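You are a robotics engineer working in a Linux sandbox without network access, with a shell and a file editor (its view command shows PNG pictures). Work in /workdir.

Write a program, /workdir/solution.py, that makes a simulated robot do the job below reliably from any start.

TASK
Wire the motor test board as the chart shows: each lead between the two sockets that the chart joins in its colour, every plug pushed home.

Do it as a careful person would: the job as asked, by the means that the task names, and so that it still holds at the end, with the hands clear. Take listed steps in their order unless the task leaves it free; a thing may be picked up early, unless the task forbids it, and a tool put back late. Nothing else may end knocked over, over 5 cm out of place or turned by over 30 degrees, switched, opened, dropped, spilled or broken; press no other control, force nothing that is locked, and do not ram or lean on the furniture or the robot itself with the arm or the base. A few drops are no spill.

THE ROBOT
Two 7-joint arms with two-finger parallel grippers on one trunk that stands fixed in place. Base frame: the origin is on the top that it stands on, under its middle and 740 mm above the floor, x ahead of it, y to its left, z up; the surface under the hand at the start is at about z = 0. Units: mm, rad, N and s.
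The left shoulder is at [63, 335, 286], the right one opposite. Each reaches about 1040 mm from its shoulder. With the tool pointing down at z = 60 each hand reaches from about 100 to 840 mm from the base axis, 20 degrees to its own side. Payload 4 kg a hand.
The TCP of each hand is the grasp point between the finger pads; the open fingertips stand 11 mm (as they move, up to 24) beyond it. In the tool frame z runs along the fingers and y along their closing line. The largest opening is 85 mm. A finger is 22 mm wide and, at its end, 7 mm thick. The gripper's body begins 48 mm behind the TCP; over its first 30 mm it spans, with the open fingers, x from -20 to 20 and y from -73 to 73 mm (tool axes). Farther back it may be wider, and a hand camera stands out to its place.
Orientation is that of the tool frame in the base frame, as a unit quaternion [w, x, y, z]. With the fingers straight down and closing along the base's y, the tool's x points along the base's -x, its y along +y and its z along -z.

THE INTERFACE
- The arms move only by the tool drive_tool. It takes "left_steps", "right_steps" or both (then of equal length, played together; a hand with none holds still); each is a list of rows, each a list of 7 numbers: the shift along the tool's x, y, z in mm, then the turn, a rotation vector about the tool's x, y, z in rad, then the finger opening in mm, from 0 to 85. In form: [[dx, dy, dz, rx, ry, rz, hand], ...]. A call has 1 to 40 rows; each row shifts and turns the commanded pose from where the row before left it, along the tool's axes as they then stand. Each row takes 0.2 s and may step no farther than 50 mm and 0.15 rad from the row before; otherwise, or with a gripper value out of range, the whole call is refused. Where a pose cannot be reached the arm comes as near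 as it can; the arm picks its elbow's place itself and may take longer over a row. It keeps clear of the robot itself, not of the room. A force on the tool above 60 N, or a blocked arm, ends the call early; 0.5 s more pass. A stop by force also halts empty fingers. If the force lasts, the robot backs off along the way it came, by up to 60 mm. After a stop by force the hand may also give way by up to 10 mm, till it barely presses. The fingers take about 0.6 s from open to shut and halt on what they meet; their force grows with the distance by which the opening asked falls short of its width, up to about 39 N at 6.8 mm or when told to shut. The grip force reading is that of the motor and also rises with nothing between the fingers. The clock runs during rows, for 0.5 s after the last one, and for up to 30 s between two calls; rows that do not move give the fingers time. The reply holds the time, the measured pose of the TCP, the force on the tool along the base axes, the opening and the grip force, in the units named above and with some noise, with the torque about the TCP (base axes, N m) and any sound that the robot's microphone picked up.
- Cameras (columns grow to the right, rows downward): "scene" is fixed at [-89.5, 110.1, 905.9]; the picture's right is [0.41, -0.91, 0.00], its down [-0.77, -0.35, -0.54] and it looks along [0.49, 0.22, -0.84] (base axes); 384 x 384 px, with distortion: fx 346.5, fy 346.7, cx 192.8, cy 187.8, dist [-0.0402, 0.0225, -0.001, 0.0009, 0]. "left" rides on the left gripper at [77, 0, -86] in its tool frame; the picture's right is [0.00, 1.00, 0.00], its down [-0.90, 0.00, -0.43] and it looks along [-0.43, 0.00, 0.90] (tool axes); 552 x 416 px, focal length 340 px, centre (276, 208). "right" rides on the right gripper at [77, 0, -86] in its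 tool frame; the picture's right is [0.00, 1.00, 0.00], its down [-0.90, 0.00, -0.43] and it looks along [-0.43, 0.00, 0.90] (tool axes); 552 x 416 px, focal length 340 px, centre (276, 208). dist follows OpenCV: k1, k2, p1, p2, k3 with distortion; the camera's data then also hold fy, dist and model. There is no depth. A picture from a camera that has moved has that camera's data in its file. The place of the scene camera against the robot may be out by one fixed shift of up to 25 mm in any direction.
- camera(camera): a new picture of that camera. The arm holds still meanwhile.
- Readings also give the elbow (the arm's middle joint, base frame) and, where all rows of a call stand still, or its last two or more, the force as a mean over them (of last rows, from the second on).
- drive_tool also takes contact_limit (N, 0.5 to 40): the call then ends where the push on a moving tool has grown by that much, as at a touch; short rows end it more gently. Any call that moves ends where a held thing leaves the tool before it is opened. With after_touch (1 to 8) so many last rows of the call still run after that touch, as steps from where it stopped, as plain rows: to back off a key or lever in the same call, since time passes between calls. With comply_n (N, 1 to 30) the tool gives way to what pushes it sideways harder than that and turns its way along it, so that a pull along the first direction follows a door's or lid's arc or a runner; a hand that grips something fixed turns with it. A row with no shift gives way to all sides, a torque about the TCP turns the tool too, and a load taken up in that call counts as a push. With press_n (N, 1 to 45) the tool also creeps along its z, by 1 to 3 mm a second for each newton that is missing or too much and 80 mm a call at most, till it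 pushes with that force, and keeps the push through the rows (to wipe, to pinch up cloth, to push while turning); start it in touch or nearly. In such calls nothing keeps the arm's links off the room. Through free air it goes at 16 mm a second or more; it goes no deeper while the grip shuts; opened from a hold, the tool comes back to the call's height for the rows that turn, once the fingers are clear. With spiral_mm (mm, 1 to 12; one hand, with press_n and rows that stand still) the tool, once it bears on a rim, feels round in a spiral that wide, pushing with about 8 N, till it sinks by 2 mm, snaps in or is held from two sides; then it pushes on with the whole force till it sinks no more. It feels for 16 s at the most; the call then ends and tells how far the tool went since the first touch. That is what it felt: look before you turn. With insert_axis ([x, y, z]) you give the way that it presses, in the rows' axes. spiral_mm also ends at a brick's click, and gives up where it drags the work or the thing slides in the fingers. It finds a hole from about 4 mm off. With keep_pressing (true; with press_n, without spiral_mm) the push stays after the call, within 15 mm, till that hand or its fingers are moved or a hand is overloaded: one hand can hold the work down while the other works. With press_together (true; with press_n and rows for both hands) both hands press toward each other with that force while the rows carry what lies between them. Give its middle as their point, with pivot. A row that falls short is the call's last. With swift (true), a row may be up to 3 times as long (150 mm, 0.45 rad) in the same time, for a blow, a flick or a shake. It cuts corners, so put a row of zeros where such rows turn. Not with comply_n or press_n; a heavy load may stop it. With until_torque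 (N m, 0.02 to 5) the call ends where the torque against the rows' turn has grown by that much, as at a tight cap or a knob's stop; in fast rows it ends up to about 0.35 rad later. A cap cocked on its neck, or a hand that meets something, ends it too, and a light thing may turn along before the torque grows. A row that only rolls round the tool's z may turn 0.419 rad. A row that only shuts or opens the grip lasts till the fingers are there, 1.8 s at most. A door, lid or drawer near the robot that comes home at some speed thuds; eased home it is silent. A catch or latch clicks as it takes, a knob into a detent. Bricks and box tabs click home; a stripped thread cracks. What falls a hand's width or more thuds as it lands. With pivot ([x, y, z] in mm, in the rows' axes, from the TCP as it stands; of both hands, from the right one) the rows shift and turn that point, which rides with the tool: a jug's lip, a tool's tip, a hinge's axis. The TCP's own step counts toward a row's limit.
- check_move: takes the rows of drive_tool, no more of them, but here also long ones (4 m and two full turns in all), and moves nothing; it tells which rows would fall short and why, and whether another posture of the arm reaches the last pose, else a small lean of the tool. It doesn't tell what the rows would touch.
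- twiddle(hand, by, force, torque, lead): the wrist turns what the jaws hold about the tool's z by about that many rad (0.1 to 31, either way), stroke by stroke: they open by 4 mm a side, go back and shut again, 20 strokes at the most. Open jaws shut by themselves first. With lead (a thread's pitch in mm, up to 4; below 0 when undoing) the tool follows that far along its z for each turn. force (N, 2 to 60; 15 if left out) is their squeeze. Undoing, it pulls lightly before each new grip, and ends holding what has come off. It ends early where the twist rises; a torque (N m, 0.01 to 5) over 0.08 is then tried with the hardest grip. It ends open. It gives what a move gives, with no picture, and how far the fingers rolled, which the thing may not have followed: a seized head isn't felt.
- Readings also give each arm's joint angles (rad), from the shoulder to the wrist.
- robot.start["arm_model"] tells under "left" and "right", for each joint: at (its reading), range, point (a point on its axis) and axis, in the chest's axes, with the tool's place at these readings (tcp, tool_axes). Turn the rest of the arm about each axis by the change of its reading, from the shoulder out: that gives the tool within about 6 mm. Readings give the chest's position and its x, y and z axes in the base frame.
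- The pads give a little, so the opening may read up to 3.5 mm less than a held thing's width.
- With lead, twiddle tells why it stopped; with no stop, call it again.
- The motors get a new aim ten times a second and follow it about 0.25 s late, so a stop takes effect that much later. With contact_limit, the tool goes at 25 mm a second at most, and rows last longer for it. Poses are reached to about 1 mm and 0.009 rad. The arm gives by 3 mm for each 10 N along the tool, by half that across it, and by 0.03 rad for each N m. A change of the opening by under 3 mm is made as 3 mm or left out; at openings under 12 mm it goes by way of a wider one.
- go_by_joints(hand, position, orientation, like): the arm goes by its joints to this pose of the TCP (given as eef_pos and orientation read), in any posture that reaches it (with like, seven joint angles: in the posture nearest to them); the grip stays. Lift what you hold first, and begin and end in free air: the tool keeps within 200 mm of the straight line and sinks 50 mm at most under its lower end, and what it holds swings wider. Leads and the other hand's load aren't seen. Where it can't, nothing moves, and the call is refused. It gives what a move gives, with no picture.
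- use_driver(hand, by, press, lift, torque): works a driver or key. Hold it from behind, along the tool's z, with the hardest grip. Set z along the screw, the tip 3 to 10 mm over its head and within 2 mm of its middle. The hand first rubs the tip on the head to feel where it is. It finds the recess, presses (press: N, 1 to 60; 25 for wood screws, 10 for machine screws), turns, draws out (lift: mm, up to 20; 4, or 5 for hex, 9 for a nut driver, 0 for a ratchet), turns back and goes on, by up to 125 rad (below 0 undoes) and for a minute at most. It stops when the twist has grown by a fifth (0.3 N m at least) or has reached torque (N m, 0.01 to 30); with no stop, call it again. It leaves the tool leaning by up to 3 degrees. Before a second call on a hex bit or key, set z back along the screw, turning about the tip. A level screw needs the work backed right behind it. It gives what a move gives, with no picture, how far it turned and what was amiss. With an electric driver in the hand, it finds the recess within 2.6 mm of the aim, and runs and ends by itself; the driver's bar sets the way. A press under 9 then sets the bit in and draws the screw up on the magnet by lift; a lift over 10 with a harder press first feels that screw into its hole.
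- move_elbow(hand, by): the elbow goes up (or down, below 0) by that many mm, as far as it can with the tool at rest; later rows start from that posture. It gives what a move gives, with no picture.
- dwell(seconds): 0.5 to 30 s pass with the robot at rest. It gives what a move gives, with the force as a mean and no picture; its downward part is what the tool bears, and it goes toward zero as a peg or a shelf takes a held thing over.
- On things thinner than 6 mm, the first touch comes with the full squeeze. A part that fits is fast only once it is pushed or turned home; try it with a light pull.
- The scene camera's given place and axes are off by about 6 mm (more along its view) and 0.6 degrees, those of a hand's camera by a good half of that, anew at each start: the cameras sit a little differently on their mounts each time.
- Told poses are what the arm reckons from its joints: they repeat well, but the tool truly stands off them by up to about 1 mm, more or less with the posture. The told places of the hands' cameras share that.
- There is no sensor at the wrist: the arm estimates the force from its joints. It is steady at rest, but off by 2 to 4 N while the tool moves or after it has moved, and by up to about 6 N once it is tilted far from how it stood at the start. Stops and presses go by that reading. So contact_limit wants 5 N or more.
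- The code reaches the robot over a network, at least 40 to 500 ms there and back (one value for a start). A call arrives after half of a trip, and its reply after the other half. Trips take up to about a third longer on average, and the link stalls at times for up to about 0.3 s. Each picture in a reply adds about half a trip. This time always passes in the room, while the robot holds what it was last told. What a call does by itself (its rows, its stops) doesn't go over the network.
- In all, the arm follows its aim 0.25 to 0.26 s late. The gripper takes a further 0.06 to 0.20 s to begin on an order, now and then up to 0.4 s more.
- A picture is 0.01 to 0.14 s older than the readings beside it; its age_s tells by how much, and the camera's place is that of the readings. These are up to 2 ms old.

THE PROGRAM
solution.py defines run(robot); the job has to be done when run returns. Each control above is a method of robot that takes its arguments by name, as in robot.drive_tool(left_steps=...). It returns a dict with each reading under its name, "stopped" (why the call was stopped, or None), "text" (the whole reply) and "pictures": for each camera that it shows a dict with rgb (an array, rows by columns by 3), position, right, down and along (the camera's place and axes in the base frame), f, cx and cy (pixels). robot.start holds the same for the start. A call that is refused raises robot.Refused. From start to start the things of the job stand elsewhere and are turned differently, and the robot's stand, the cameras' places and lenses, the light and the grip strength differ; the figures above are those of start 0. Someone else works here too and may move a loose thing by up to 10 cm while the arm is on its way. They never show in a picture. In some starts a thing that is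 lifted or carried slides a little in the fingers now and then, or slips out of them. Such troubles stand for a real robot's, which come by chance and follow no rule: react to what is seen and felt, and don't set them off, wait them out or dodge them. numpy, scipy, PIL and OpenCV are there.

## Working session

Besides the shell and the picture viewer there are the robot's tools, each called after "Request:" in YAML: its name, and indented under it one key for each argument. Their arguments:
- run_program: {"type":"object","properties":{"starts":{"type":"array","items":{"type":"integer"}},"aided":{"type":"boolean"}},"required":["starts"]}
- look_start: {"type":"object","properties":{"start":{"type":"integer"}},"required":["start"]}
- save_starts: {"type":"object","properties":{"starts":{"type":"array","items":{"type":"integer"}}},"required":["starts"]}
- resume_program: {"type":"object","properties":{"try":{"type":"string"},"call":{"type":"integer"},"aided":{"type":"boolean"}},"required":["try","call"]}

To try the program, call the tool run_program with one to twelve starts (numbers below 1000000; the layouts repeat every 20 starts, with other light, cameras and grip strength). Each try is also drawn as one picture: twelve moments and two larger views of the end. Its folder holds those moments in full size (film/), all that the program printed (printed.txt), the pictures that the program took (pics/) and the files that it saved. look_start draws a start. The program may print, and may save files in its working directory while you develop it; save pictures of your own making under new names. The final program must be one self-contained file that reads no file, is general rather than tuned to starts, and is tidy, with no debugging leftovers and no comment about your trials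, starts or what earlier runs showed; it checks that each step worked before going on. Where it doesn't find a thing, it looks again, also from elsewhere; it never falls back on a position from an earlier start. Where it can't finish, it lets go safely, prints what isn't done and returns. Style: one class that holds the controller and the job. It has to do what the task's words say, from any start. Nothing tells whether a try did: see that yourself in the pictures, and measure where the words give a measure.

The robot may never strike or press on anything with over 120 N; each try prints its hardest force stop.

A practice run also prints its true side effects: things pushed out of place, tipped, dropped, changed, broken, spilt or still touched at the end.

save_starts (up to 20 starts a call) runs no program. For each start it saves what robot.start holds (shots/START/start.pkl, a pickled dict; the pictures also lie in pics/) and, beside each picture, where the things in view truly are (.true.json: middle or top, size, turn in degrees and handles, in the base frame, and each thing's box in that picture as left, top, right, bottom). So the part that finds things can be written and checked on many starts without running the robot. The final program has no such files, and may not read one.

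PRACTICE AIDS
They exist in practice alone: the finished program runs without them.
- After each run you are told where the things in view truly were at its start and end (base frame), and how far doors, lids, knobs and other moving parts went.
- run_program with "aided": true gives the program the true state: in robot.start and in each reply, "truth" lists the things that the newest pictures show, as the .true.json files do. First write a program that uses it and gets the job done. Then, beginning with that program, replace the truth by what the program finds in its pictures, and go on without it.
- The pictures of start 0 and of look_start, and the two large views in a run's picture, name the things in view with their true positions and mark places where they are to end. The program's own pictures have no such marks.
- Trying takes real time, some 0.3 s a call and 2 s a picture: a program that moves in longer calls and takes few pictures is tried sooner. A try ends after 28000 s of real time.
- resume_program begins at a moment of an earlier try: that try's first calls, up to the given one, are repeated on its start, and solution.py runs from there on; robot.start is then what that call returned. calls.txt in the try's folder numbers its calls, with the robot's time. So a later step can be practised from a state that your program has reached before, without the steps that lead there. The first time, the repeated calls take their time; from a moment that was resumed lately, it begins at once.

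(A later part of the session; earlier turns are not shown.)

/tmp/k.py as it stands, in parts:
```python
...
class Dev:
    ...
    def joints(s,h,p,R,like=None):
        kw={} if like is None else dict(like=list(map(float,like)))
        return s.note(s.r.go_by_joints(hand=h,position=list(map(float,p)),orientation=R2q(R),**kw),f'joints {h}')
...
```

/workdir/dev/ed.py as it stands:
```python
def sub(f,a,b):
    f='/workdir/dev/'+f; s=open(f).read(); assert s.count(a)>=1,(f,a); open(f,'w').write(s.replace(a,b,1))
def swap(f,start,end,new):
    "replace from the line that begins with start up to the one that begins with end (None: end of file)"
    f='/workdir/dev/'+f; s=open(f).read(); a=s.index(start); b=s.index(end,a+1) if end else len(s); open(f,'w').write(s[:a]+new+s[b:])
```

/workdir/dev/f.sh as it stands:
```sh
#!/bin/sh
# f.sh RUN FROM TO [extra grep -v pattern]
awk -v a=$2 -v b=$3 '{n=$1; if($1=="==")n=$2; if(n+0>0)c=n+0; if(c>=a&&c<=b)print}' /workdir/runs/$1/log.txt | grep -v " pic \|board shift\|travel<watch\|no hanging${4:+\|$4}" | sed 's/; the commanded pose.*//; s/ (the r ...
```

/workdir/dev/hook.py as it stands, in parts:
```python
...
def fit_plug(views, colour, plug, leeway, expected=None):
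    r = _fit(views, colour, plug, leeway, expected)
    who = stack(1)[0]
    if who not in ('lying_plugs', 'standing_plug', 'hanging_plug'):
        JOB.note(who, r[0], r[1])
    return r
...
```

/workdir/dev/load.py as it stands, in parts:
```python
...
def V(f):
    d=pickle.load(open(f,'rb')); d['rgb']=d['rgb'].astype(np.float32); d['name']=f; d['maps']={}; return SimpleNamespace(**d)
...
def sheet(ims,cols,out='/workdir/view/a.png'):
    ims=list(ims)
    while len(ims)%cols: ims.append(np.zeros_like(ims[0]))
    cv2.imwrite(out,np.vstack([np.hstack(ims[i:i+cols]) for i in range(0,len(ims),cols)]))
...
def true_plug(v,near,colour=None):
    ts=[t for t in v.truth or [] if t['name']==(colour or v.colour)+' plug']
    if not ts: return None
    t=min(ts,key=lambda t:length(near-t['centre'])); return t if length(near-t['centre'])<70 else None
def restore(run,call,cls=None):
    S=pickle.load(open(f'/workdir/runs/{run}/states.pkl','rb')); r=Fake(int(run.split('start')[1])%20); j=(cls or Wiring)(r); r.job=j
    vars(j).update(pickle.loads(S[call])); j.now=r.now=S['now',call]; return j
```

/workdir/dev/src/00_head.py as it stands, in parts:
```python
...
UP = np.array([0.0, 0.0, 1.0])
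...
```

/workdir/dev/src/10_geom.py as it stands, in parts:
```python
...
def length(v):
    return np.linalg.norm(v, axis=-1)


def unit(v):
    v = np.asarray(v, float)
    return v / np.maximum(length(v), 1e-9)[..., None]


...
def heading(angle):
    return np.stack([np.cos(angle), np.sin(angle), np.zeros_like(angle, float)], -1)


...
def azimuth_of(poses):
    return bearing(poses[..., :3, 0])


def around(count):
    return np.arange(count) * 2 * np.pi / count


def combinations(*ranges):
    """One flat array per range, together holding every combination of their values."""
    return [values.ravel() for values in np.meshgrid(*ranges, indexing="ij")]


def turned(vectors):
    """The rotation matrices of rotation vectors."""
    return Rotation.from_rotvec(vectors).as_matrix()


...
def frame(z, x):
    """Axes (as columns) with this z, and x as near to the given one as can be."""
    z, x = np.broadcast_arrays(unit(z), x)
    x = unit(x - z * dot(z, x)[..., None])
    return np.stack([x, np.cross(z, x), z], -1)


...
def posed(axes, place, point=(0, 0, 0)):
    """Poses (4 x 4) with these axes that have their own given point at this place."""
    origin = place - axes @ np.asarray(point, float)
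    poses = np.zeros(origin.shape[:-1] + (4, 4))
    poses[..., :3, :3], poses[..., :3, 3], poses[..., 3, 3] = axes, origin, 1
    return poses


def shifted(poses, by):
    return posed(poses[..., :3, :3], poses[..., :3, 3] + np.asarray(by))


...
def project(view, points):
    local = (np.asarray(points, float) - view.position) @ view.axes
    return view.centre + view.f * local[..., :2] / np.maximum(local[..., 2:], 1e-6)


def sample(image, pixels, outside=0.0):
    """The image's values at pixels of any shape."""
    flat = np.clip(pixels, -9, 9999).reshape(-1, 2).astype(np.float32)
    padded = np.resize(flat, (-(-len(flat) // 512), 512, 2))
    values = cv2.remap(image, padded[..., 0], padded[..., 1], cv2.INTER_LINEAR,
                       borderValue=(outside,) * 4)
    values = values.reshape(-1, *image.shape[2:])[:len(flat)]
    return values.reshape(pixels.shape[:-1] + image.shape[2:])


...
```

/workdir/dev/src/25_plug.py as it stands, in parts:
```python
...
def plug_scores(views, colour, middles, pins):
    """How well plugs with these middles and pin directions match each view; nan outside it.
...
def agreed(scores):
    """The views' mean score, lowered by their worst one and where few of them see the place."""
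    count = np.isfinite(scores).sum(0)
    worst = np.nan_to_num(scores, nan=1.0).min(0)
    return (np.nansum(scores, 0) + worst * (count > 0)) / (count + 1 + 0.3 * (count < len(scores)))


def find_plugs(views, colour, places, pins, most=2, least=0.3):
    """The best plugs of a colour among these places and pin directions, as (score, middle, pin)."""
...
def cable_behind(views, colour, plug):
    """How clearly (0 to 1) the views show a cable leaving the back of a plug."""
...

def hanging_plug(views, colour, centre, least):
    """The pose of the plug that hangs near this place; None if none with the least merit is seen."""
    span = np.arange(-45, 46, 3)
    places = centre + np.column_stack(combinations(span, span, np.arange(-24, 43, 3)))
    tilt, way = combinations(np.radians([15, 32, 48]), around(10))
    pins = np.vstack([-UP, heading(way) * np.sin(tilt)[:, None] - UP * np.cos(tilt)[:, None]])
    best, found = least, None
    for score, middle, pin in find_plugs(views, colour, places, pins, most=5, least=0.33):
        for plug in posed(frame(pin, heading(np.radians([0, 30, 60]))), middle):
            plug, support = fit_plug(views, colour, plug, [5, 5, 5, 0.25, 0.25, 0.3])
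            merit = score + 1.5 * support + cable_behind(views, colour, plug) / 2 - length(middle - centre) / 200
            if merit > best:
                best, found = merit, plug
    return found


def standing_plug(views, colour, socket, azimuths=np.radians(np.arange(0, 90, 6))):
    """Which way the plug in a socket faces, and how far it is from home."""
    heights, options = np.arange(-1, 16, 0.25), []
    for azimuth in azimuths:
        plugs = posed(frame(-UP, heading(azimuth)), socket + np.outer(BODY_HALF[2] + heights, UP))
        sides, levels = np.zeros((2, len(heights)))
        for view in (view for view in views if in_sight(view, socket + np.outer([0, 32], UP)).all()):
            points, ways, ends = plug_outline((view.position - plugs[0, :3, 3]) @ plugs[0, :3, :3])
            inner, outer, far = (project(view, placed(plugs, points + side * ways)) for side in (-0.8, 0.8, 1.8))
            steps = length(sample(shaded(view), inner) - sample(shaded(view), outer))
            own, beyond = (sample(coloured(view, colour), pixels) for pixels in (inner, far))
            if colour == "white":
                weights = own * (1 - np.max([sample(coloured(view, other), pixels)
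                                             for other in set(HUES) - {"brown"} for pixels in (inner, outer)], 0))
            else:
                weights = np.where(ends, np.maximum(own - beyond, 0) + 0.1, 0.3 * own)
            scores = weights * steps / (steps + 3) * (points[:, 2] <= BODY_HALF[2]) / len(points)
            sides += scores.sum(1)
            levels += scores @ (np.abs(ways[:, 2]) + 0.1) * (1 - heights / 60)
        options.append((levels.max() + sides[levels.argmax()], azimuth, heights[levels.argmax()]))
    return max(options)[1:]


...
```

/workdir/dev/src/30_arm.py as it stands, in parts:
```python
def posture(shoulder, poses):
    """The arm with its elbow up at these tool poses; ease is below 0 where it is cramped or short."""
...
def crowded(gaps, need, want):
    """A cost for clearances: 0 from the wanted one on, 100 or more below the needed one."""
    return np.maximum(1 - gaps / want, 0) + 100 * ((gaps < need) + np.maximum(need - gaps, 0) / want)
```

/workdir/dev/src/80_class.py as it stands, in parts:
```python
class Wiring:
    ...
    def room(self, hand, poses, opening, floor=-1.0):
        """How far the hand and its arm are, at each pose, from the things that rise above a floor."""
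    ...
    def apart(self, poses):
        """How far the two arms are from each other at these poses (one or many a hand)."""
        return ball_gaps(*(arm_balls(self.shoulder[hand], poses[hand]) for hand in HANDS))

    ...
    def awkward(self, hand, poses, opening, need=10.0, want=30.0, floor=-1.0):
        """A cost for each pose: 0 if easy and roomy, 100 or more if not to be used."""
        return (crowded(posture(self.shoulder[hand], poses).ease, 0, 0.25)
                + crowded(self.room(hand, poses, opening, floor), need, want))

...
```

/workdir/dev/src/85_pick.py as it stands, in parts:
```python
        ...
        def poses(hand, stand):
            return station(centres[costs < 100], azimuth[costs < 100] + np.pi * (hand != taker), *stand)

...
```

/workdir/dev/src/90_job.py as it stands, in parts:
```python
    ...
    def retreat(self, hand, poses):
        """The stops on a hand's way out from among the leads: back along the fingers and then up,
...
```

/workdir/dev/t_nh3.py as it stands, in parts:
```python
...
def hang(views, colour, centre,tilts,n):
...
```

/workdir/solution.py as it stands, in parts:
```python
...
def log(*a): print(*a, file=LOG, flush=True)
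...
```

```bash
cd /workdir/dev && F='s/stopped in row/row/; s/the force on the tool changed by as much as was asked/limit/; s/; the commanded.*//'; W=200 ./f.sh 028_start67 360 425 | sed "$F" | grep -v "travel<look\|travel<rest"; W=200 ./f.sh 028_start67 455 470 | grep -v "travel<" | sed "$F"
```

```text
360 t=732  hover<set_in l=1 | [367.8 -71.9  79.1] F[0.8 0.4 1.3] w12.1
   check_hold sup0.46 at [372.6 -61.   62.5] pin [ -0.1  -0.4 -57.3]
   hold left [-1.2 -0.7 20.4] slant 32.5 ok=True
362 t=733  hover<set_in l=1 | [367.2 -72.4  80. ] F[0.6 0.4 1.1] w12.1
363 t=735  set_in<insert l=6 contact_limit=6 | [367.3 -71.9  72.1] F[0.4 1.9 1.1] w12.1 STOP row 6 (left hand): limit
364 t=737  press<push_home l=6 press_n=26 | [367.6 -72.3  61.7] F[-3.5  6.  18.8] w12.1
   proud 1.2 sup0.00 at [371.8 -60.2  45.2] pin [ -0.   -0.  -57.3] ERR [0] tilt -
366 t=738  push_home<insert l=1 | [367.2 -71.9  60.3] F[-1.1  3.3 15.9] w12.1
367 t=740  press<push_home l=6 press_n=35 | [367.3 -72.2  59.3] F[-4.5  7.2 35. ] w12.1
   proud 0.0 sup0.00 at [371.8 -60.2  44. ] pin [ -0.   -0.  -57.3] ERR [0] tilt -
369 t=741  push_home<insert l=1 | [367.3 -72.2  59.2] F[-4.   5.6 34.8] w12.1
370 t=742  push_home<insert l=1 | [367.2 -72.1  59.1] F[-1.9  3.6 34.3] w12.1
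371 t=743  push_home<insert l=1 | [367.2 -72.1  59.1] F[-2.   3.8 34.1] w12.1
372 t=744  press<push_home l=6 press_n=44 | [366.9 -72.3  55.9] F[-4.1  7.2 44.2] w12.1
   proud 0.2 sup0.00 at [371.8 -60.2  44.2] pin [ -0.   -0.  -57.3] ERR [0] tilt -
374 t=746  push_home<insert l=1 | [366.8 -72.3  55.9] F[-2.2  5.5 43.8] w12.1
375 t=746  push_home<insert l=1 | [366.8 -72.2  56. ] F[-1.7  3.7 43.2] w12.1
376 t=747  push_home<insert l=1 | [366.8 -72.2  56. ] F[-1.9  3.7 43.3] w12.1
377 t=749  grip<leave l=1 | [366.9 -72.2  56.1] F[0.2 0.3 1.4] w18.9
   proud 0.5 sup0.00 at [371.8 -60.2  44.5] pin [ -0.   -0.  -57.3] ERR [0] tilt -
379 t=750  withdraw<leave l=17 contact_limit=15 | [366.6 -72.5  56.1] F[-0.6 -0.5  2.8] w19.2 STOP row 2 (left hand): limit
380 t=752  withdraw<leave l=13 contact_limit=15 | [370.1 -80.9  63.2] F[-0.3  0.  -0.4] w19.2 STOP row 6 (left hand): limit
381 t=758  withdraw<leave l=15 contact_limit=15 | [ 347.5 -149.   175.8] F[0.3 0.4 0.7] w18.9
== 382 advance purple held=[] plugged=['1', '2', '3', 'B', 'HIGH', 'LOW', 'MED', 'RUN']
   closer RUN proud (np.float64(-1.9054078901583966), np.float64(0.5))
391 t=799 move_elbow raise_elbows<travel hand=right by=43.2201444006746 | [316.3 -23.8 195. ] F[-0.6  1.6  0.8] w84.8
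394 t=808 go_by_joints settle<travel hand=right | [  57.  -734.   355.8] F[-0.5  2.1 -0.9] w84.8
   inspect 2:0.0 MED:0.0 HIGH:0.2 3:0.0 1:0.0 LOW:0.0 B:0.0 RUN:1.2 512
== 396 advance purple held=[] plugged=['1', '2', '3', 'B', 'HIGH', 'LOW', 'MED', 'RUN']
397 t=818  travel<regrip l=6 | [ 342.7 -147.5  188.8] F[-0.5  0.3  0.7] w24.0
398 t=826  regrip<mend l=32 contact_limit=12 | [367.9 -72.7  63.8] F[ 1.4 -0.7  0.8] w24.0
399 t=827  grip<regrip l=1 | [367.2 -72.7  63.7] F[ 2.  -0.5  0.2] w12.1
400 t=829  press<push_home l=6 press_n=26 | [367.2 -73.2  63.3] F[-3.6  4.6 25.3] w12.1
   proud -0.2 sup0.00 at [371.8 -60.2  43.8] pin [ -0.   -0.  -57.3] ERR [0] tilt -
402 t=830  push_home<mend l=1 | [367.1 -73.2  63.3] F[-3.1  2.9 24.9] w12.1
403 t=831  push_home<mend l=1 | [367.1 -73.1  63.3] F[-3.2  3.  24.9] w12.1
404 t=832  push_home<mend l=1 | [367.1 -73.1  63.3] F[-1.6  2.8 24.5] w12.1
405 t=833  press<push_home l=6 press_n=35 | [367.2 -73.2  62.9] F[-3.6  5.  35.2] w12.1
   proud -0.2 sup0.00 at [371.8 -60.2  43.8] pin [ -0.   -0.  -57.3] ERR [0] tilt -
407 t=834  push_home<mend l=1 | [367.2 -73.1  62.9] F[-3.3  3.5 35.2] w12.1
408 t=835  push_home<mend l=1 | [367.2 -73.1  62.9] F[-1.8  3.4 34.9] w12.1
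409 t=837  press<push_home l=6 press_n=44 | [366.7 -73.5  56.1] F[-1.7  5.  44.6] w12.1
   proud 0.2 sup0.00 at [371.8 -60.2  44.2] pin [ -0.   -0.  -57.3] ERR [0] tilt -
411 t=838  push_home<mend l=1 | [366.7 -73.5  56.1] F[-1.6  4.9 44.6] w12.1
412 t=839  push_home<mend l=1 | [366.7 -73.5  56.1] F[-1.1  3.2 44.1] w12.1
413 t=841  grip<leave l=1 | [366.7 -73.5  56.2] F[1.1 0.4 1.2] w18.9
   proud 0.2 sup0.00 at [371.8 -60.2  44.2] pin [ -0.   -0.  -57.3] ERR [0] tilt -
415 t=842  withdraw<leave l=17 contact_limit=15 | [366.6 -73.7  56.2] F[0.2 0.2 1.3] w18.9 STOP row 2 (left hand): limit
416 t=844  withdraw<leave l=13 contact_limit=15 | [371.3 -84.1  65.2] F[-0.9 -0.1  1.5] w19.2 STOP row 7 (left hand): limit
417 t=850  withdraw<leave l=15 contact_limit=15 | [ 354.6 -144.   180.6] F[ 0.4 -0.1  0. ] w18.9
== 417 advance purple held=[] plugged=['1', '2', '3', 'B', 'HIGH', 'LOW', 'MED', 'RUN']
   inspect 2:0.0 MED:0.0 HIGH:0.2 3:0.0 1:0.0 LOW:0.0 B:0.0 RUN:0.2 518
== 423 advance green held=[] plugged=['1', '2', '3', 'B', 'HIGH', 'LOW', 'MED', 'RUN']
424 t=874  travel<pinch l=17 | [551.6 286.1 180.2] F[ 0.4 -0.9  0.7] w85.2
   hang [-3.3 16.2 -0. ] sup0.00 at [368.5  16.  210. ] pin [ -0.5   4.9 -57.1]
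   hang [-1.2  8.8 -0.5] sup0.00 at [370.7   8.6 209.5] pin [ -0.1   1.6 -57.3]
   hang [-1.5  7.7 -0.5] sup0.00 at [370.4   7.5 209.5] pin [ -0.1   0.8 -57.3]
461 t=929  close_in<take l=3 | [370.1  37.1 249.9] F[-0.4 -1.1  0.2] w85.2
   close_in sup0.65 at [370.4   7.5 209.2] pin [  0.    0.8 -57.3]
463 t=930  close_in<take l=3 | [369.8  21.6 225.9] F[-1.  -0.5  0.6] w85.2
   close_in sup0.76 at [370.3   8.  209.5] pin [  0.    0.8 -57.3]
465 t=932  grip<take l=1 | [370.   21.7 226. ] F[-0.9 -0.5  0.7] w12.4
   check_hold sup0.59 at [370.3   7.8 209.5] pin [  0.4   0.8 -57.3]
   hold left [-1.8  0.2 21.5] slant 35.9 ok=True
467 t=935  take<attempt l=5 r=5 | [372.8  69.4 318.9] F[-0.5 -1.3  0.8] w12.1 | [371.7 -68.8 319. ] F[-0.2  1.2 -1.7] w12.1
== 467 advance green held=['right', 'left'] plugged=['1', '2', '3', 'B', 'HIGH', 'LOW', 'MED', 'RUN']
   column [ 27.7 -11.5   0. ]
468 t=939  carry<plug_first l=11 r=11 | [313.3 -69.3 187.9] F[-2.5 -0.2  1.7] w12.1 | [ 307.5 -193.8  251.5] F[-2.   1.2 -1.3] w12.1
   check_hold sup0.58 at [300.2 -69.6 170.3] pin [  4.1  -0.5 -57.2]
   hold left [-1.7  0.2 21.8] slant 36.3 ok=True
   check_hold sup0.51 at [ 301.4 -182.8  234.4] pin [ -0.2  -1.1 -57.3]
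   hold right [-1.6 -0.3 21.2] slant 33.0 ok=True
```

```bash
cd /workdir/dev && cat > t_sup.py <<'P'
import glob,re,sys,numpy as np,collections
D=collections.defaultdict(list)
for d in sorted(sum((glob.glob(f'/workdir/runs/{p}_start*') for p in sys.argv[1:]),[])):
    last=None
    for l in open(d+'/log.txt'):
        if l.startswith('=='): col=l.split()[3]
        if ' pic ' in l: last=l.split()[2]
        m=re.match(r'   (check_hold|close_in) sup([\d.]+)(?:.*ERR \[(.*)\] tilt (\d+)/(\d+))?',l)
        if m:
            e=np.linalg.norm([float(x) for x in m[3].split()]) if m[3] else np.nan
            D[last[6:-2],col=='white'].append((float(m[2]),e,d.split('/')[-1],last,col))
for k,v in sorted(D.items()):
    s=np.array([x[0] for x in v]); print(k,len(v),np.percentile(s,[0,1,5,25,50,95]).round(2))
    print('    bad',[(x[0],round(x[1]),x[2][4:],x[3][1:5]) for x in v if 3.5<x[1]<60][:14]); print('    low',[(x[0],np.round(x[1],1).item(),x[2][4:],x[3][1:5],x[4][:3]) for x in sorted(v)[:5]])
P
python t_sup.py 022 025 028 | cut -c1-420
```

```text
('close_in', False) 888 [0.31 0.38 0.48 0.58 0.64 0.74]
    bad [(0.51, 7, 'start13', '0587'), (0.43, 4, 'start14', '0051'), (0.55, 4, 'start14', '0053'), (0.42, 4, 'start59', '0052'), (0.41, 4, 'start66', '0506')]
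    low [(0.31, nan, 'start14', '0669', 'gre'), (0.34, 0.5, 'start18', '0054', 'yel'), (0.35, nan, 'start18', '0392', 'gre'), (0.35, 2.3, 'start35', '0540', 'bro'), (0.36, 1.2, 'start54', '0544', 'bro')]
('close_in', True) 144 [0.07 0.17 0.27 0.38 0.45 0.58]
    bad [(0.24, 4, 'start13', '0355'), (0.23, 7, 'start70', '0259'), (0.07, 9, 'start70', '0261')]
    low [(0.07, 9.2, 'start70', '0261', 'whi'), (0.17, 0.7, 'start14', '0490', 'whi'), (0.18, 1.1, 'start14', '0268', 'whi'), (0.23, 7.1, 'start70', '0259', 'whi'), (0.24, 2.2, 'start59', '0267', 'whi')]
('plug_first', False) 416 [0.34 0.38 0.41 0.47 0.5  0.58]
    bad [(0.43, 4, 'start54', '0174'), (0.6, 4, 'start61', '0079'), (0.54, 4, 'start67', '0083')]
    low [(0.34, nan, 'start40', '0323', 'pur'), (0.36, nan, 'start53', '0358', 'pur'), (0.37, nan, 'start11', '0298', 'pur'), (0.38, nan, 'start24', '0314', 'pur'), (0.38, nan, 'start53', '0357', 'pur')]
('plug_first', True) 70 [0.15 0.18 0.27 0.35 0.39 0.5 ]
    bad [(0.15, 8, 'start70', '0266')]
    low [(0.15, 7.9, 'start70', '0266', 'whi'), (0.2, 1.7, 'start54', '0251', 'whi'), (0.26, 1.0, 'start69', '0252', 'whi'), (0.26, 1.5, 'start22', '0235', 'whi'), (0.28, 0.8, 'start52', '0248', 'whi')]
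('plug_second', False) 208 [0.37 0.38 0.4  0.47 0.51 0.59]
    bad [(0.56, 4, 'start22', '0091'), (0.55, 4, 'start52', '0180'), (0.47, 4, 'start54', '0092')]
    low [(0.37, 1.0, 'start60', '0559', 'bro'), (0.37, 1.2, 'start61', '0499', 'blu'), (0.38, nan, 'start18', '0337', 'pur'), (0.38, nan, 'start40', '0335', 'pur'), (0.38, nan, 'start53', '0368', 'pur')]
('plug_second', True) 35 [0.16 0.2  0.29 0.33 0.36 0.45]
    bad [(0.16, 7, 'start70', '0277')]
    low [(0.16, 7.3, 'start70', '0277', 'whi'), (0.28, 1.4, 'start71', '0257', 'whi'), (0.3, 1.8, 'start70', '0354', 'whi'), (0.3, 1.9, 'start54', '0262', 'whi'), (0.32, 0.8, 'start53', '0291', 'whi')]
('set_in', False) 416 [0.22 0.26 0.37 0.47 0.51 0.59]
    bad [(0.55, 4, 'start22', '0095'), (0.5, 4, 'start54', '0096'), (0.52, 4, 'start54', '0189'), (0.58, 4, 'start61', '0082')]
    low [(0.22, 1.4, 'start10', '0180', 'red'), (0.24, 1.4, 'start11', '0545', 'bro'), (0.24, 3.1, 'start43', '0256', 'red'), (0.25, 1.0, 'start43', '0177', 'red'), (0.26, nan, 'start66', '0379', 'pur')]
('set_in', True) 70 [0.21 0.26 0.32 0.37 0.4  0.46]
    bad [(0.45, 4, 'start46', '0261'), (0.21, 7, 'start70', '0282')]
    low [(0.21, 7.2, 'start70', '0282', 'whi'), (0.28, 1.0, 'start52', '0263', 'whi'), (0.29, 1.5, 'start22', '0239', 'whi'), (0.3, 1.7, 'start54', '0266', 'whi'), (0.34, 0.8, 'start3', '0280', 'whi')]
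('take', False) 443 [0.28 0.36 0.4  0.46 0.5  0.57]
    bad [(0.54, 4, 'start43', '0231')]
    low [(0.28, 1.2, 'start54', '0546', 'bro'), (0.33, nan, 'start7', '0330', 'pur'), (0.33, nan, 'start54', '0304', 'pur'), (0.34, nan, 'start54', '0386', 'gre'), (0.36, nan, 'start11', '0294', 'pur')]
('take', True) 72 [0.06 0.18 0.26 0.33 0.4  0.49]
    bad [(0.35, 4, 'start13', '0357'), (0.06, 10, 'start70', '0263')]
    low [(0.06, 9.9, 'start70', '0263', 'whi'), (0.23, 2.4, 'start59', '0271', 'whi'), (0.25, 0.6, 'start35', '0222', 'whi'), (0.26, 0.7, 'start22', '0213', 'whi'), (0.26, 0.9, 'start14', '0492', 'whi')]
('unplug', False) 2 [0.52 0.52 0.52 0.53 0.54 0.57]
    bad []
    low [(0.52, 1.0, 'start43', '0215', 'red'), (0.57, 1.2, 'start63', '0224', 'red')]
('unplug', True) 1 [0.42 0.42 0.42 0.42 0.42 0.42]
    bad []
    low [(0.42, 2.0, 'start70', '0324', 'whi')]
```

```bash
cd /workdir/dev && export OMP_NUM_THREADS=1 && W=200 ./f.sh 028_start70 244 262 | cut -c1-170; python - <<'P'
from load import *
R='/workdir/runs/028_start70/'
fs=[f for f in sorted(glob.glob(R+'v02[56]*.pkl')) if 252<int(f.split('/v')[-1][:4])<264]
ims=[]
for f in fs:
    v=V(f); t=true_plug(v,np.array([403,0,205.])); c=project(v,t['centre']).astype(int); im=np.clip(v.rgb,0,255).astype(np.uint8)[:,:,::-1]
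    im=cv2.copyMakeBorder(im,90,90,90,90,0)[c[1]:c[1]+180,c[0]:c[0]+180]; ims.append(cv2.resize(im,(300,300),interpolation=cv2.INTER_CUBIC)); print(f[-22:],t['centre'],t.get('tilt'))
sheet(ims,6)
P
```

```text
244 t=552  carry<hand_over l=2 r=2 | [401.4  59.3 319.7] F[-1.8 -3.2 -1.2] w12.0 | [402.4 -80.8 319.2] F[ 0.6 -1.8 -2.1] w12.0
245 t=554  hand_over<attempt l=3 r=3 | [402.1  55.9 254.4] F[-1.4 -2.   0.7] w12.0 | [401.1 -47.3 376. ] F[-0.3 -0.2 -1.2] w12.0
246 t=555  grip<hand_over l=1 | [402.1  55.7 254.7] F[-1.6 -2.1  0.8] w85.2
247 t=557  hand_over<attempt l=4 | [402.1  87.7 293.6] F[-1.6 -1.6  0.2] w85.2
== 247 advance white held=['right'] plugged=['2', '3', 'HIGH', 'MED']
   hang [-0.4 17.5  0.3] sup0.00 at [401.3   7.4 210.3] pin [ -0.1 -15.  -55.3] ERR [0.3 3.6 1.4] tilt 15/15
   hang [-1.2 15.1 -1.3] sup0.00 at [400.4   5.1 208.7] pin [ -0.  -15.  -55.3] ERR [-0.6  2.3  0.8] tilt 15/15
   hang [ 0.2 10.  -8.8] sup0.00 at [401.9  -0.1 201.2] pin [  7.8 -30.9 -47.6] ERR [ 1.3 -3.7 -6.3] tilt 34/15
   hang [ 0.4 10.1 -8.6] sup0.00 at [402.   -0.  201.4] pin [  7.7 -31.1 -47.5] ERR [ 1.4 -3.6 -6.1] tilt 34/15
258 t=573  close_in<take l=6 | [404.   45.9 223.2] F[-2.4 -2.  -3.5] w85.2
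   close_in sup0.23 at [401.9  -0.1 201.6] pin [  7.9 -32.1 -46.8] ERR [ 1.3 -3.8 -5.8] tilt 35/15
260 t=575  close_in<take l=3 | [403.5  19.2 209. ] F[-3.  -0.8 -1.5] w85.2
   close_in sup0.07 at [402.   -0.9 199.5] pin [  8.7 -32.3 -46.5] ERR [ 1.4 -4.6 -7.9] tilt 36/15
262 t=577  grip<take l=1 | [403.6  19.6 209.1] F[-2.8 -0.7 -1.5] w12.0
rt70/v0253_watch_l.pkl [401.0, 2.0, 205.0] 15
rt70/v0255_watch_l.pkl [401.0, 2.0, 205.0] 15
rt70/v0257_watch_l.pkl [401.0, 2.0, 205.0] 15
0/v0259_close_in_l.pkl [401.0, 2.0, 205.0] 15
0/v0261_close_in_l.pkl [401.0, 2.0, 205.0] 15
art70/v0263_take_l.pkl [402.0, 3.0, 206.0] 22
```

View /workdir/view/a.png

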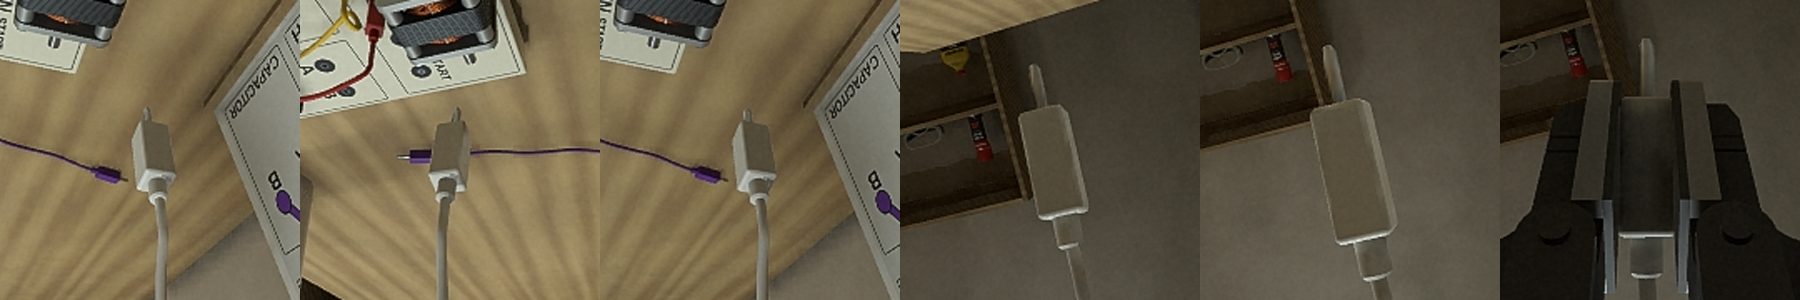

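View /workdir/runs/028_start67/film.png

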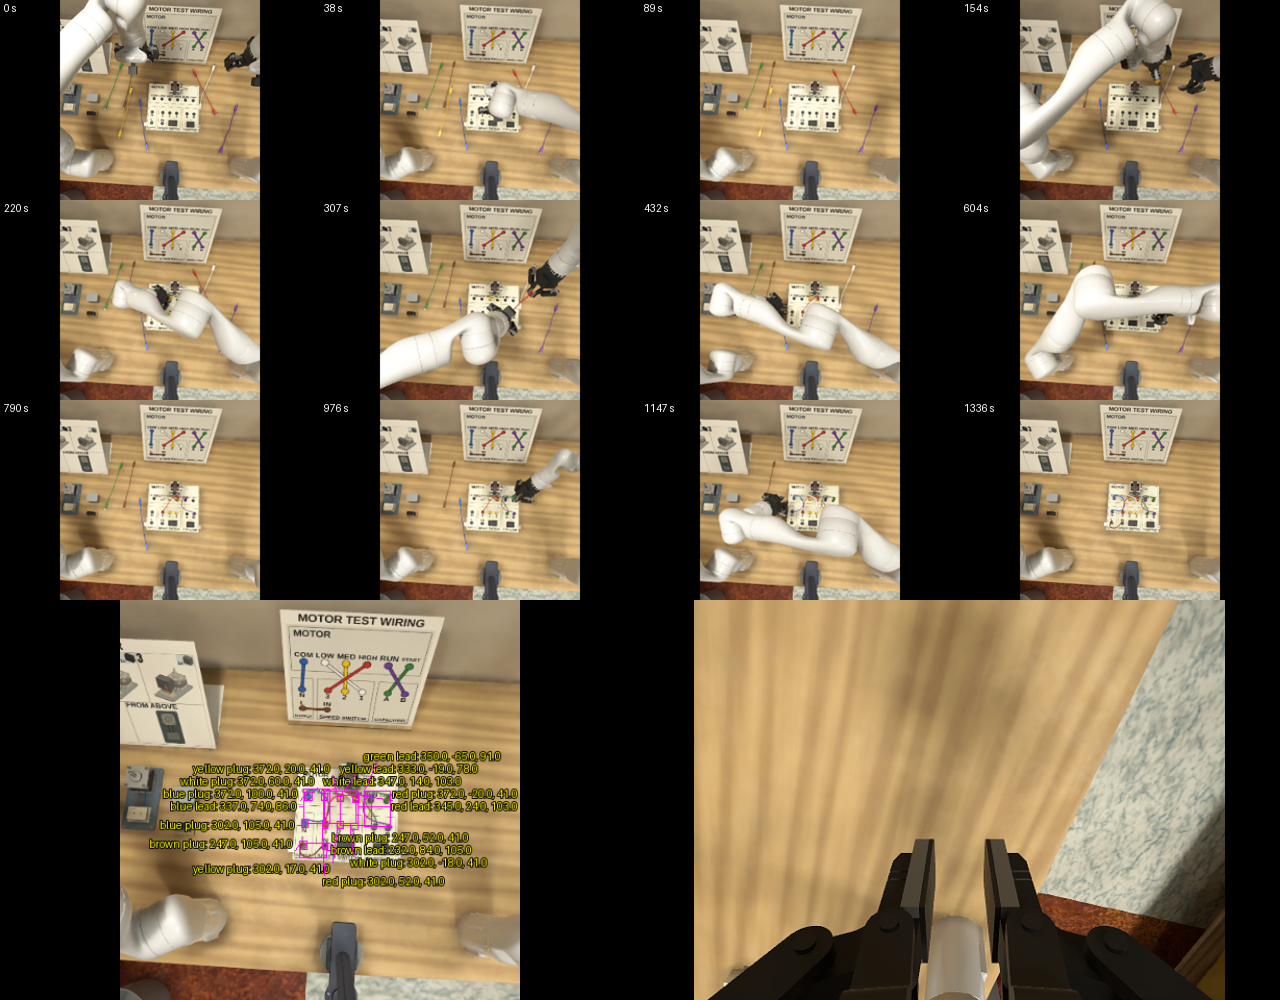

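```bash
cd /workdir/dev && export OMP_NUM_THREADS=1 && cat t_hang.py | head -30; python - <<'P'
from load import *
R='/workdir/runs/028_start70/'
vs=[V(R+f'v0{n}_watch_l.pkl') for n in (253,255)]
centre=vs[0].plan.hang['left'][0]; colour='white'; true=np.array([400.8,2.8,208.0])
span = np.arange(-45, 46, 3)
places = centre + np.column_stack(combinations(span, span, np.arange(-24, 43, 3)))
tilt, way = combinations(np.radians([15, 32, 48]), around(10))
pins = np.vstack([-UP, heading(way) * np.sin(tilt)[:, None] - UP * np.cos(tilt)[:, None]])
for score, middle, pin in find_plugs(vs, colour, places, pins, most=5, least=0.33)+[(0,true,unit([0,-15,-55.]))]:
    print('cand',score,middle,pin*57)
    for p in (pin,unit(pin-UP)):
      for plug in posed(frame(p, heading(np.radians([0, 30, 60]))), middle):
        plug, support = fit_plug(vs, colour, plug, [5, 5, 5, 0.25, 0.25, 0.3])
        print('   ',plug[:3,3]-true,plug[:3,2]*57,'sup %.2f cable %.2f score %.2f'%(support,cable_behind(vs,colour,plug),agreed(plug_scores(vs,colour,plug[None,:3,3],plug[None,:3,2]))[0]))
P
```

```text
from load import *
for run in sys.argv[1:]:
    fs=sorted(glob.glob(f'/workdir/runs/{run}/v*_watch_*.pkl')); ns=[int(os.path.basename(f)[1:5]) for f in fs]; o=[]
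    for i in range(1,len(fs)):
        if (i+1<len(fs) and ns[i+1]-ns[i]<=3) or ns[i]-ns[i-1]>3: continue
        a,b=V(fs[i-1]),V(fs[i]); c=b.plan.hang[b.hand][0]; t=true_plug(b,c); t0=time.time(); F=hanging_plug([a,b],b.colour,c,0.9)
        e='NONE' if F is None else '?' if not t else f"{length(F[:3,3]+3*F[:3,2]-t['centre']):.1f}"
        if F is not None and t and abs(np.degrees(np.arccos(-F[2,2]))-t['tilt'])>6: e+=f"(t{np.degrees(np.arccos(-F[2,2])):.0f}/{t['tilt']})"
        o.append((b.colour[0] if b.colour=='white' else '')+e)
    print(run,*o,f'{time.time()-t0:.1f}s' if o else '')
cand 0.7123000621795654 [401.66   4.94 201.  ] [  9.33 -28.73 -48.34]
    [ 0.87 -2.64 -6.13] [  7.27 -30.78 -47.42] sup 0.26 cable 0.63 score 0.59
    [-0.36  2.12 -2.43] [  9.13 -25.41 -50.2 ] sup 0.23 cable 0.55 score 0.53
    [ 1.08 -2.86 -6.83] [  7.76 -30.71 -47.39] sup 0.28 cable 0.65 score 0.59
    [ 0.47 -1.38 -5.89] [  0.21 -14.65 -55.09] sup 0.27 cable 0.99 score 0.62
    [ 0.73 -1.4  -6.47] [  6.62 -19.56 -53.13] sup 0.20 cable 0.91 score 0.59
    [ 0.35 -1.03 -7.49] [ -0.06 -11.93 -55.74] sup 0.24 cable 0.99 score 0.48
cand 0.56195600827535 [359.66  25.94 186.  ] [-13.09 -40.29 -38.14]
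    [-43.2   22.99 -22.36] [ -6.35 -40.63 -39.47] sup 0.28 cable 0.65 score 0.46
    [-43.38  18.34 -26.48] [-14.16 -38.83 -39.25] sup 0.25 cable 0.72 score 0.48
    [-44.6   23.17 -21.39] [-14.69 -43.12 -34.26] sup 0.30 cable 0.86 score 0.37
    [-42.67  21.03 -22.1 ] [ -6.25 -30.86 -47.51] sup 0.12 cable 0.11 score 0.24
    [-40.38  24.52 -19.8 ] [ -7.77 -31.02 -47.19] sup 0.16 cable 0.08 score 0.33
    [-42.41  22.56 -23.15] [ -3.08 -33.58 -45.96] sup 0.16 cable 0.93 score 0.34
cand 0.5459952354431152 [425.66  31.94 192.  ] [ 34.27 -24.9  -38.14]
    [ 23.06  32.25 -15.21] [ 27.06 -35.79 -35.16] sup 0.25 cable 0.75 score 0.61
    [ 22.38  33.69 -13.29] [ 30.66 -33.17 -34.77] sup 0.21 cable 0.77 score 0.38
    [ 22.89  31.69 -14.65] [ 34.62 -28.67 -35.05] sup 0.16 cable 0.62 score 0.36
    [ 23.41  29.64 -15.  ] [ 18.46  -8.85 -53.2 ] sup 0.19 cable 0.50 score 0.25
    [ 23.34  29.78 -14.8 ] [ 18.83  -8.33 -53.15] sup 0.18 cable 0.49 score 0.25
    [ 25.05  28.17 -15.4 ] [ 16.64 -10.08 -53.58] sup 0.14 cable 0.52 score 0.29
cand 0.37147704760233563 [422.66  34.94 219.  ] [-34.27  24.9  -38.14]
    [22.34 33.76 12.48] [-33.32  27.15 -37.44] sup 0.20 cable 0.31 score 0.35
    [22.56 33.7  12.71] [-33.45  27.98 -36.71] sup 0.19 cable 0.32 score 0.33
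    [22.54 33.54 12.1 ] [-31.67  23.84 -40.96] sup 0.21 cable 0.32 score 0.34
    [23.03 35.16 13.93] [-20.    15.89 -50.96] sup 0.13 cable 0.47 score 0.23
    [21.38 33.4  10.46] [-20.17   9.92 -52.38] sup 0.16 cable 0.46 score 0.28
    [22.31 35.19 12.55] [-19.76  14.52 -51.45] sup 0.12 cable 0.43 score 0.31
cand 0.35506296157836914 [413.66 -25.06 186.  ] [  4.56 -14.03 -55.06]
    [ 10.73 -30.15 -23.12] [ -0.7  -18.68 -53.85] sup 0.14 cable 0.55 score 0.29
    [ 10.91 -28.86 -23.32] [  1.29 -17.1  -54.36] sup 0.16 cable 0.56 score 0.29
    [ 10.61 -28.13 -22.84] [  1.98 -17.52 -54.2 ] sup 0.16 cable 0.55 score 0.28
    [ 11.15 -32.75 -22.35] [ -4.79  -6.89 -56.38] sup 0.16 cable 0.56 score 0.19
    [ 10.52 -27.51 -19.82] [ -1.75  -7.29 -56.5 ] sup 0.12 cable 0.57 score 0.18
    [ 10.37 -27.23 -19.37] [ -2.68  -6.73 -56.54] sup 0.14 cable 0.57 score 0.17
cand 0 [400.8   2.8 208. ] [  0.   -15.   -54.99]
    [ 0.4   0.05 -0.29] [ -0.06 -15.25 -54.92] sup 0.55 cable 0.99 score 0.37
    [0.43 0.79 0.25] [  1.69 -10.69 -55.96] sup 0.34 cable 0.96 score 0.36
    [0.41 0.99 0.96] [  1.03 -12.45 -55.61] sup 0.35 cable 0.98 score 0.35
    [ 0.4   0.05 -0.29] [ -0.06 -15.25 -54.92] sup 0.55 cable 0.99 score 0.37
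    [0.46 1.25 1.87] [  1.49 -10.14 -56.07] sup 0.33 cable 0.97 score 0.39
    [0.44 1.27 1.77] [  1.07  -9.98 -56.11] sup 0.30 cable 0.98 score 0.39
```

```bash
cd /workdir/dev && export OMP_NUM_THREADS=1 && cp src/25_plug.py /tmp/25_old.py && python - <<'P'
from ed import *
s=open('src/25_plug.py').read()
a=s.index('def hanging_plug('); b=s.index('def standing_plug(')
s=s[:a]+'''def hanging_plug(views, colour, centre, least):
    """The pose of the plug that hangs near this place; None if none with the least merit is seen."""
    def best_fit(guesses):
        fits = [(0, 0, None)]
        for (score, middle, pin), roll in itertools.product(guesses, np.radians([0, 30, 60])):
            plug, support = fit_plug(views, colour, posed(frame(pin, heading(roll)), middle), [5, 5, 5, 0.25, 0.25, 0.3])
            fits.append((score + 1.5 * support + cable_behind(views, colour, plug) / 2 - length(middle - centre) / 200, score, plug))
        return max(fits, key=lambda fit: fit[0])

    span = np.arange(-45, 46, 3)
    places = centre + np.column_stack(combinations(span, span, np.arange(-24, 43, 3)))
    tilt, way = combinations(np.radians([15, 32, 48]), around(10))
    pins = np.vstack([-UP, heading(way) * np.sin(tilt)[:, None] - UP * np.cos(tilt)[:, None]])
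    merit, score, plug = best_fit(find_plugs(views, colour, places, pins, most=5, least=0.33))
    if plug is not None:        # A faint plug may be fitted too far along or too slanting: try round it.
        merit, _, plug = best_fit((score, plug[:3, 3] + by * pin, pin)
                                  for pin in (plug[:3, 2], unit(plug[:3, 2] - UP)) for by in (-7, 0, 7))
    return plug if merit > least else None


'''+s[b:]
open('src/25_plug.py','w').write(s)
sub('src/10_geom.py','(-(-len(flat) // 512), 512, 2)','(len(flat) // 512 + 1, 512, 2)')
P
cat > t_hang2.py <<'P'
from load import *
new=hanging_plug; s=open('/tmp/25_old.py').read(); exec(s[s.index('def hanging_plug('):s.index('def standing_plug(')]); old=hanging_plug
E=[]
for d in sorted(sum((glob.glob(f'/workdir/runs/{p}_start*') for p in sys.argv[2:]),[])):
    fs=sorted(glob.glob(f'{d}/v*_watch_*.pkl')); ns=[int(os.path.basename(f)[1:5]) for f in fs]
    for i in range(1,len(fs)):
        if (i+2<len(fs) and ns[i+2]-ns[i]<=5) or ns[i]-ns[i-1]>3: continue
        b=V(fs[i])
        if b.colour not in sys.argv[1]: continue
        a=V(fs[i-1]); c=b.plan.hang[b.hand][0]; t=true_plug(b,c)
        if not t: continue
        e=[]
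        for f in (old,new):
            t0=time.time(); F=f([a,b],b.colour,c,1.0); e+=[99 if F is None else length(F[:3,3]+3*F[:3,2]-t['centre']),99 if F is None else abs(np.degrees(np.arccos(-F[2,2]))-t['tilt']),time.time()-t0]
        E.append(e)
        if max(e[0],e[3])>4.5 or max(e[1],e[4])>7: print(d[-7:],ns[i],np.round(e,1),flush=True)
E=np.array(E); print(len(E),np.median(E,0),np.minimum(E,10).mean(0))
P
(timeout 560 python t_hang2.py white 022 > /tmp/a.txt 2>&1 &); timeout 560 python t_hang2.py white 025 028; cat /tmp/a.txt
```

```text
start40 235 [5.8 0.5 0.8 5.8 0.5 1.2]
start60 234 [9.2 4.9 0.9 9.4 4.8 1.4]
start69 241 [5.  0.9 0.7 5.  1.3 1. ]
start70 255 [ 7.4 18.8  0.8  0.3  0.8  1.1]
start70 257 [ 7.2 19.1  0.8  0.4  0.6  1.2]
90 [1.32 1.12 0.88 1.33 1.2  1.27] [1.69 1.36 0.87 1.56 1.14 1.26]
start14 505 [5.2 1.1 0.7 5.3 1.2 1.1]
58 [1.48 1.11 0.85 1.41 1.12 1.26] [1.53 1.19 0.83 1.47 1.03 1.23]
```

```bash
cd /workdir/dev && export OMP_NUM_THREADS=1 && grep "^==" ../runs/028_start63/log.txt | sed -n 6,16p | cut -c1-60; cat > t_ret.py <<'P'
from load import *
j=restore('028_start63',188); v=V(glob.glob('/workdir/runs/028_start63/v0187_leave*')[0]); poses=v.pose; hand='right'
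print(j.plan.cost,j.plan.first,np.degrees(azimuth_of(poses[hand])),np.degrees(azimuth_of(j.plan.poses[hand])),'planned',j.retreat(hand,j.plan.poses)[-1][hand][2,3])
print('real',[s[hand][:3,3] for s in j.retreat(hand,poses)])
line=shifted(poses[hand],np.outer(np.arange(0,151,15),-poses[hand][:3,2])); a=posture(j.shoulder[hand],line)
print('ease',a.ease,'\nreach',length(a.wrist-j.shoulder[hand]),'\nroll',a.roll,'\nflex',a.joints[:,5],'\nroom',j.room(hand,line,19),'\napart',j.apart({**poses,hand:line}))
for r in (0,.002,.004):
    st=np.arange(0,151,15); L=shifted(line[4]@posed(turned(np.outer(st*r,[0,1,0])),0),np.outer(st,UP)); print(r,(j.awkward(hand,L,19)+crowded(j.apart({**poses,hand:L}),10,30)).round(1))
P
python t_ret.py
```

```text
== 93 advance yellow held=['right'] plugged=['2']
== 105 advance yellow held=[] plugged=['2', 'MED']
== 114 advance red held=[] plugged=['2', 'MED']
== 124 advance red held=['right'] plugged=['2', 'MED']
== 141 advance red held=['right', 'left'] plugged=['2', 'MED
== 144 advance red held=['left'] plugged=['2', 'MED']
== 158 advance red held=['left', 'right'] plugged=['2', 'MED
== 161 advance red held=['right'] plugged=['2', 'MED']
== 176 advance red held=['right', 'left'] plugged=['2', 'MED
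== 188 advance red held=['left'] plugged=['2', 'HIGH', 'MED'
== 201 advance red held=[] plugged=['2', '3', 'HIGH', 'MED']
11.012477647648364 HIGH 175.59458628727018 180.0 planned 186.8970168923207
real [array([307.7, -68.9,  58.5]), array([270.22, -66.11, 105.27]), array([270.22, -66.11, 105.27])]
ease [0.04 0.03 0.04 0.04 0.05 0.06 0.07 0.08 0.1  0.12 0.14] 
reach [285.62 285.4  285.97 287.33 289.46 292.34 295.95 300.27 305.27 310.92 317.17] 
roll [-0.11 -0.17 -0.24 -0.31 -0.37 -0.44 -0.5  -0.55 -0.6  -0.64 -0.68] 
flex [0.67 0.67 0.68 0.7  0.71 0.74 0.77 0.8  0.84 0.88 0.92] 
room [ -1.9    7.68  -0.91  -9.36 -17.62 -25.65 -33.37 -40.67 -47.4  -53.38 -58.32] 
apart [ 82.14  86.09  86.78  89.2   93.24  98.78 102.54 107.1  112.95 119.96 125.53]
0 [194.5 194.4 194.4 194.3 194.2 194.1 194.1 194.  193.9 193.7 193.7]
0.002 [194.5 172.7 150.  126.5 102.2   0.7   0.3   0.    0.    0.    0. ]
0.004 [194.5 150.1 102.3   0.6   0.3   0.1   0.    0.    0.    0.    0. ]
```

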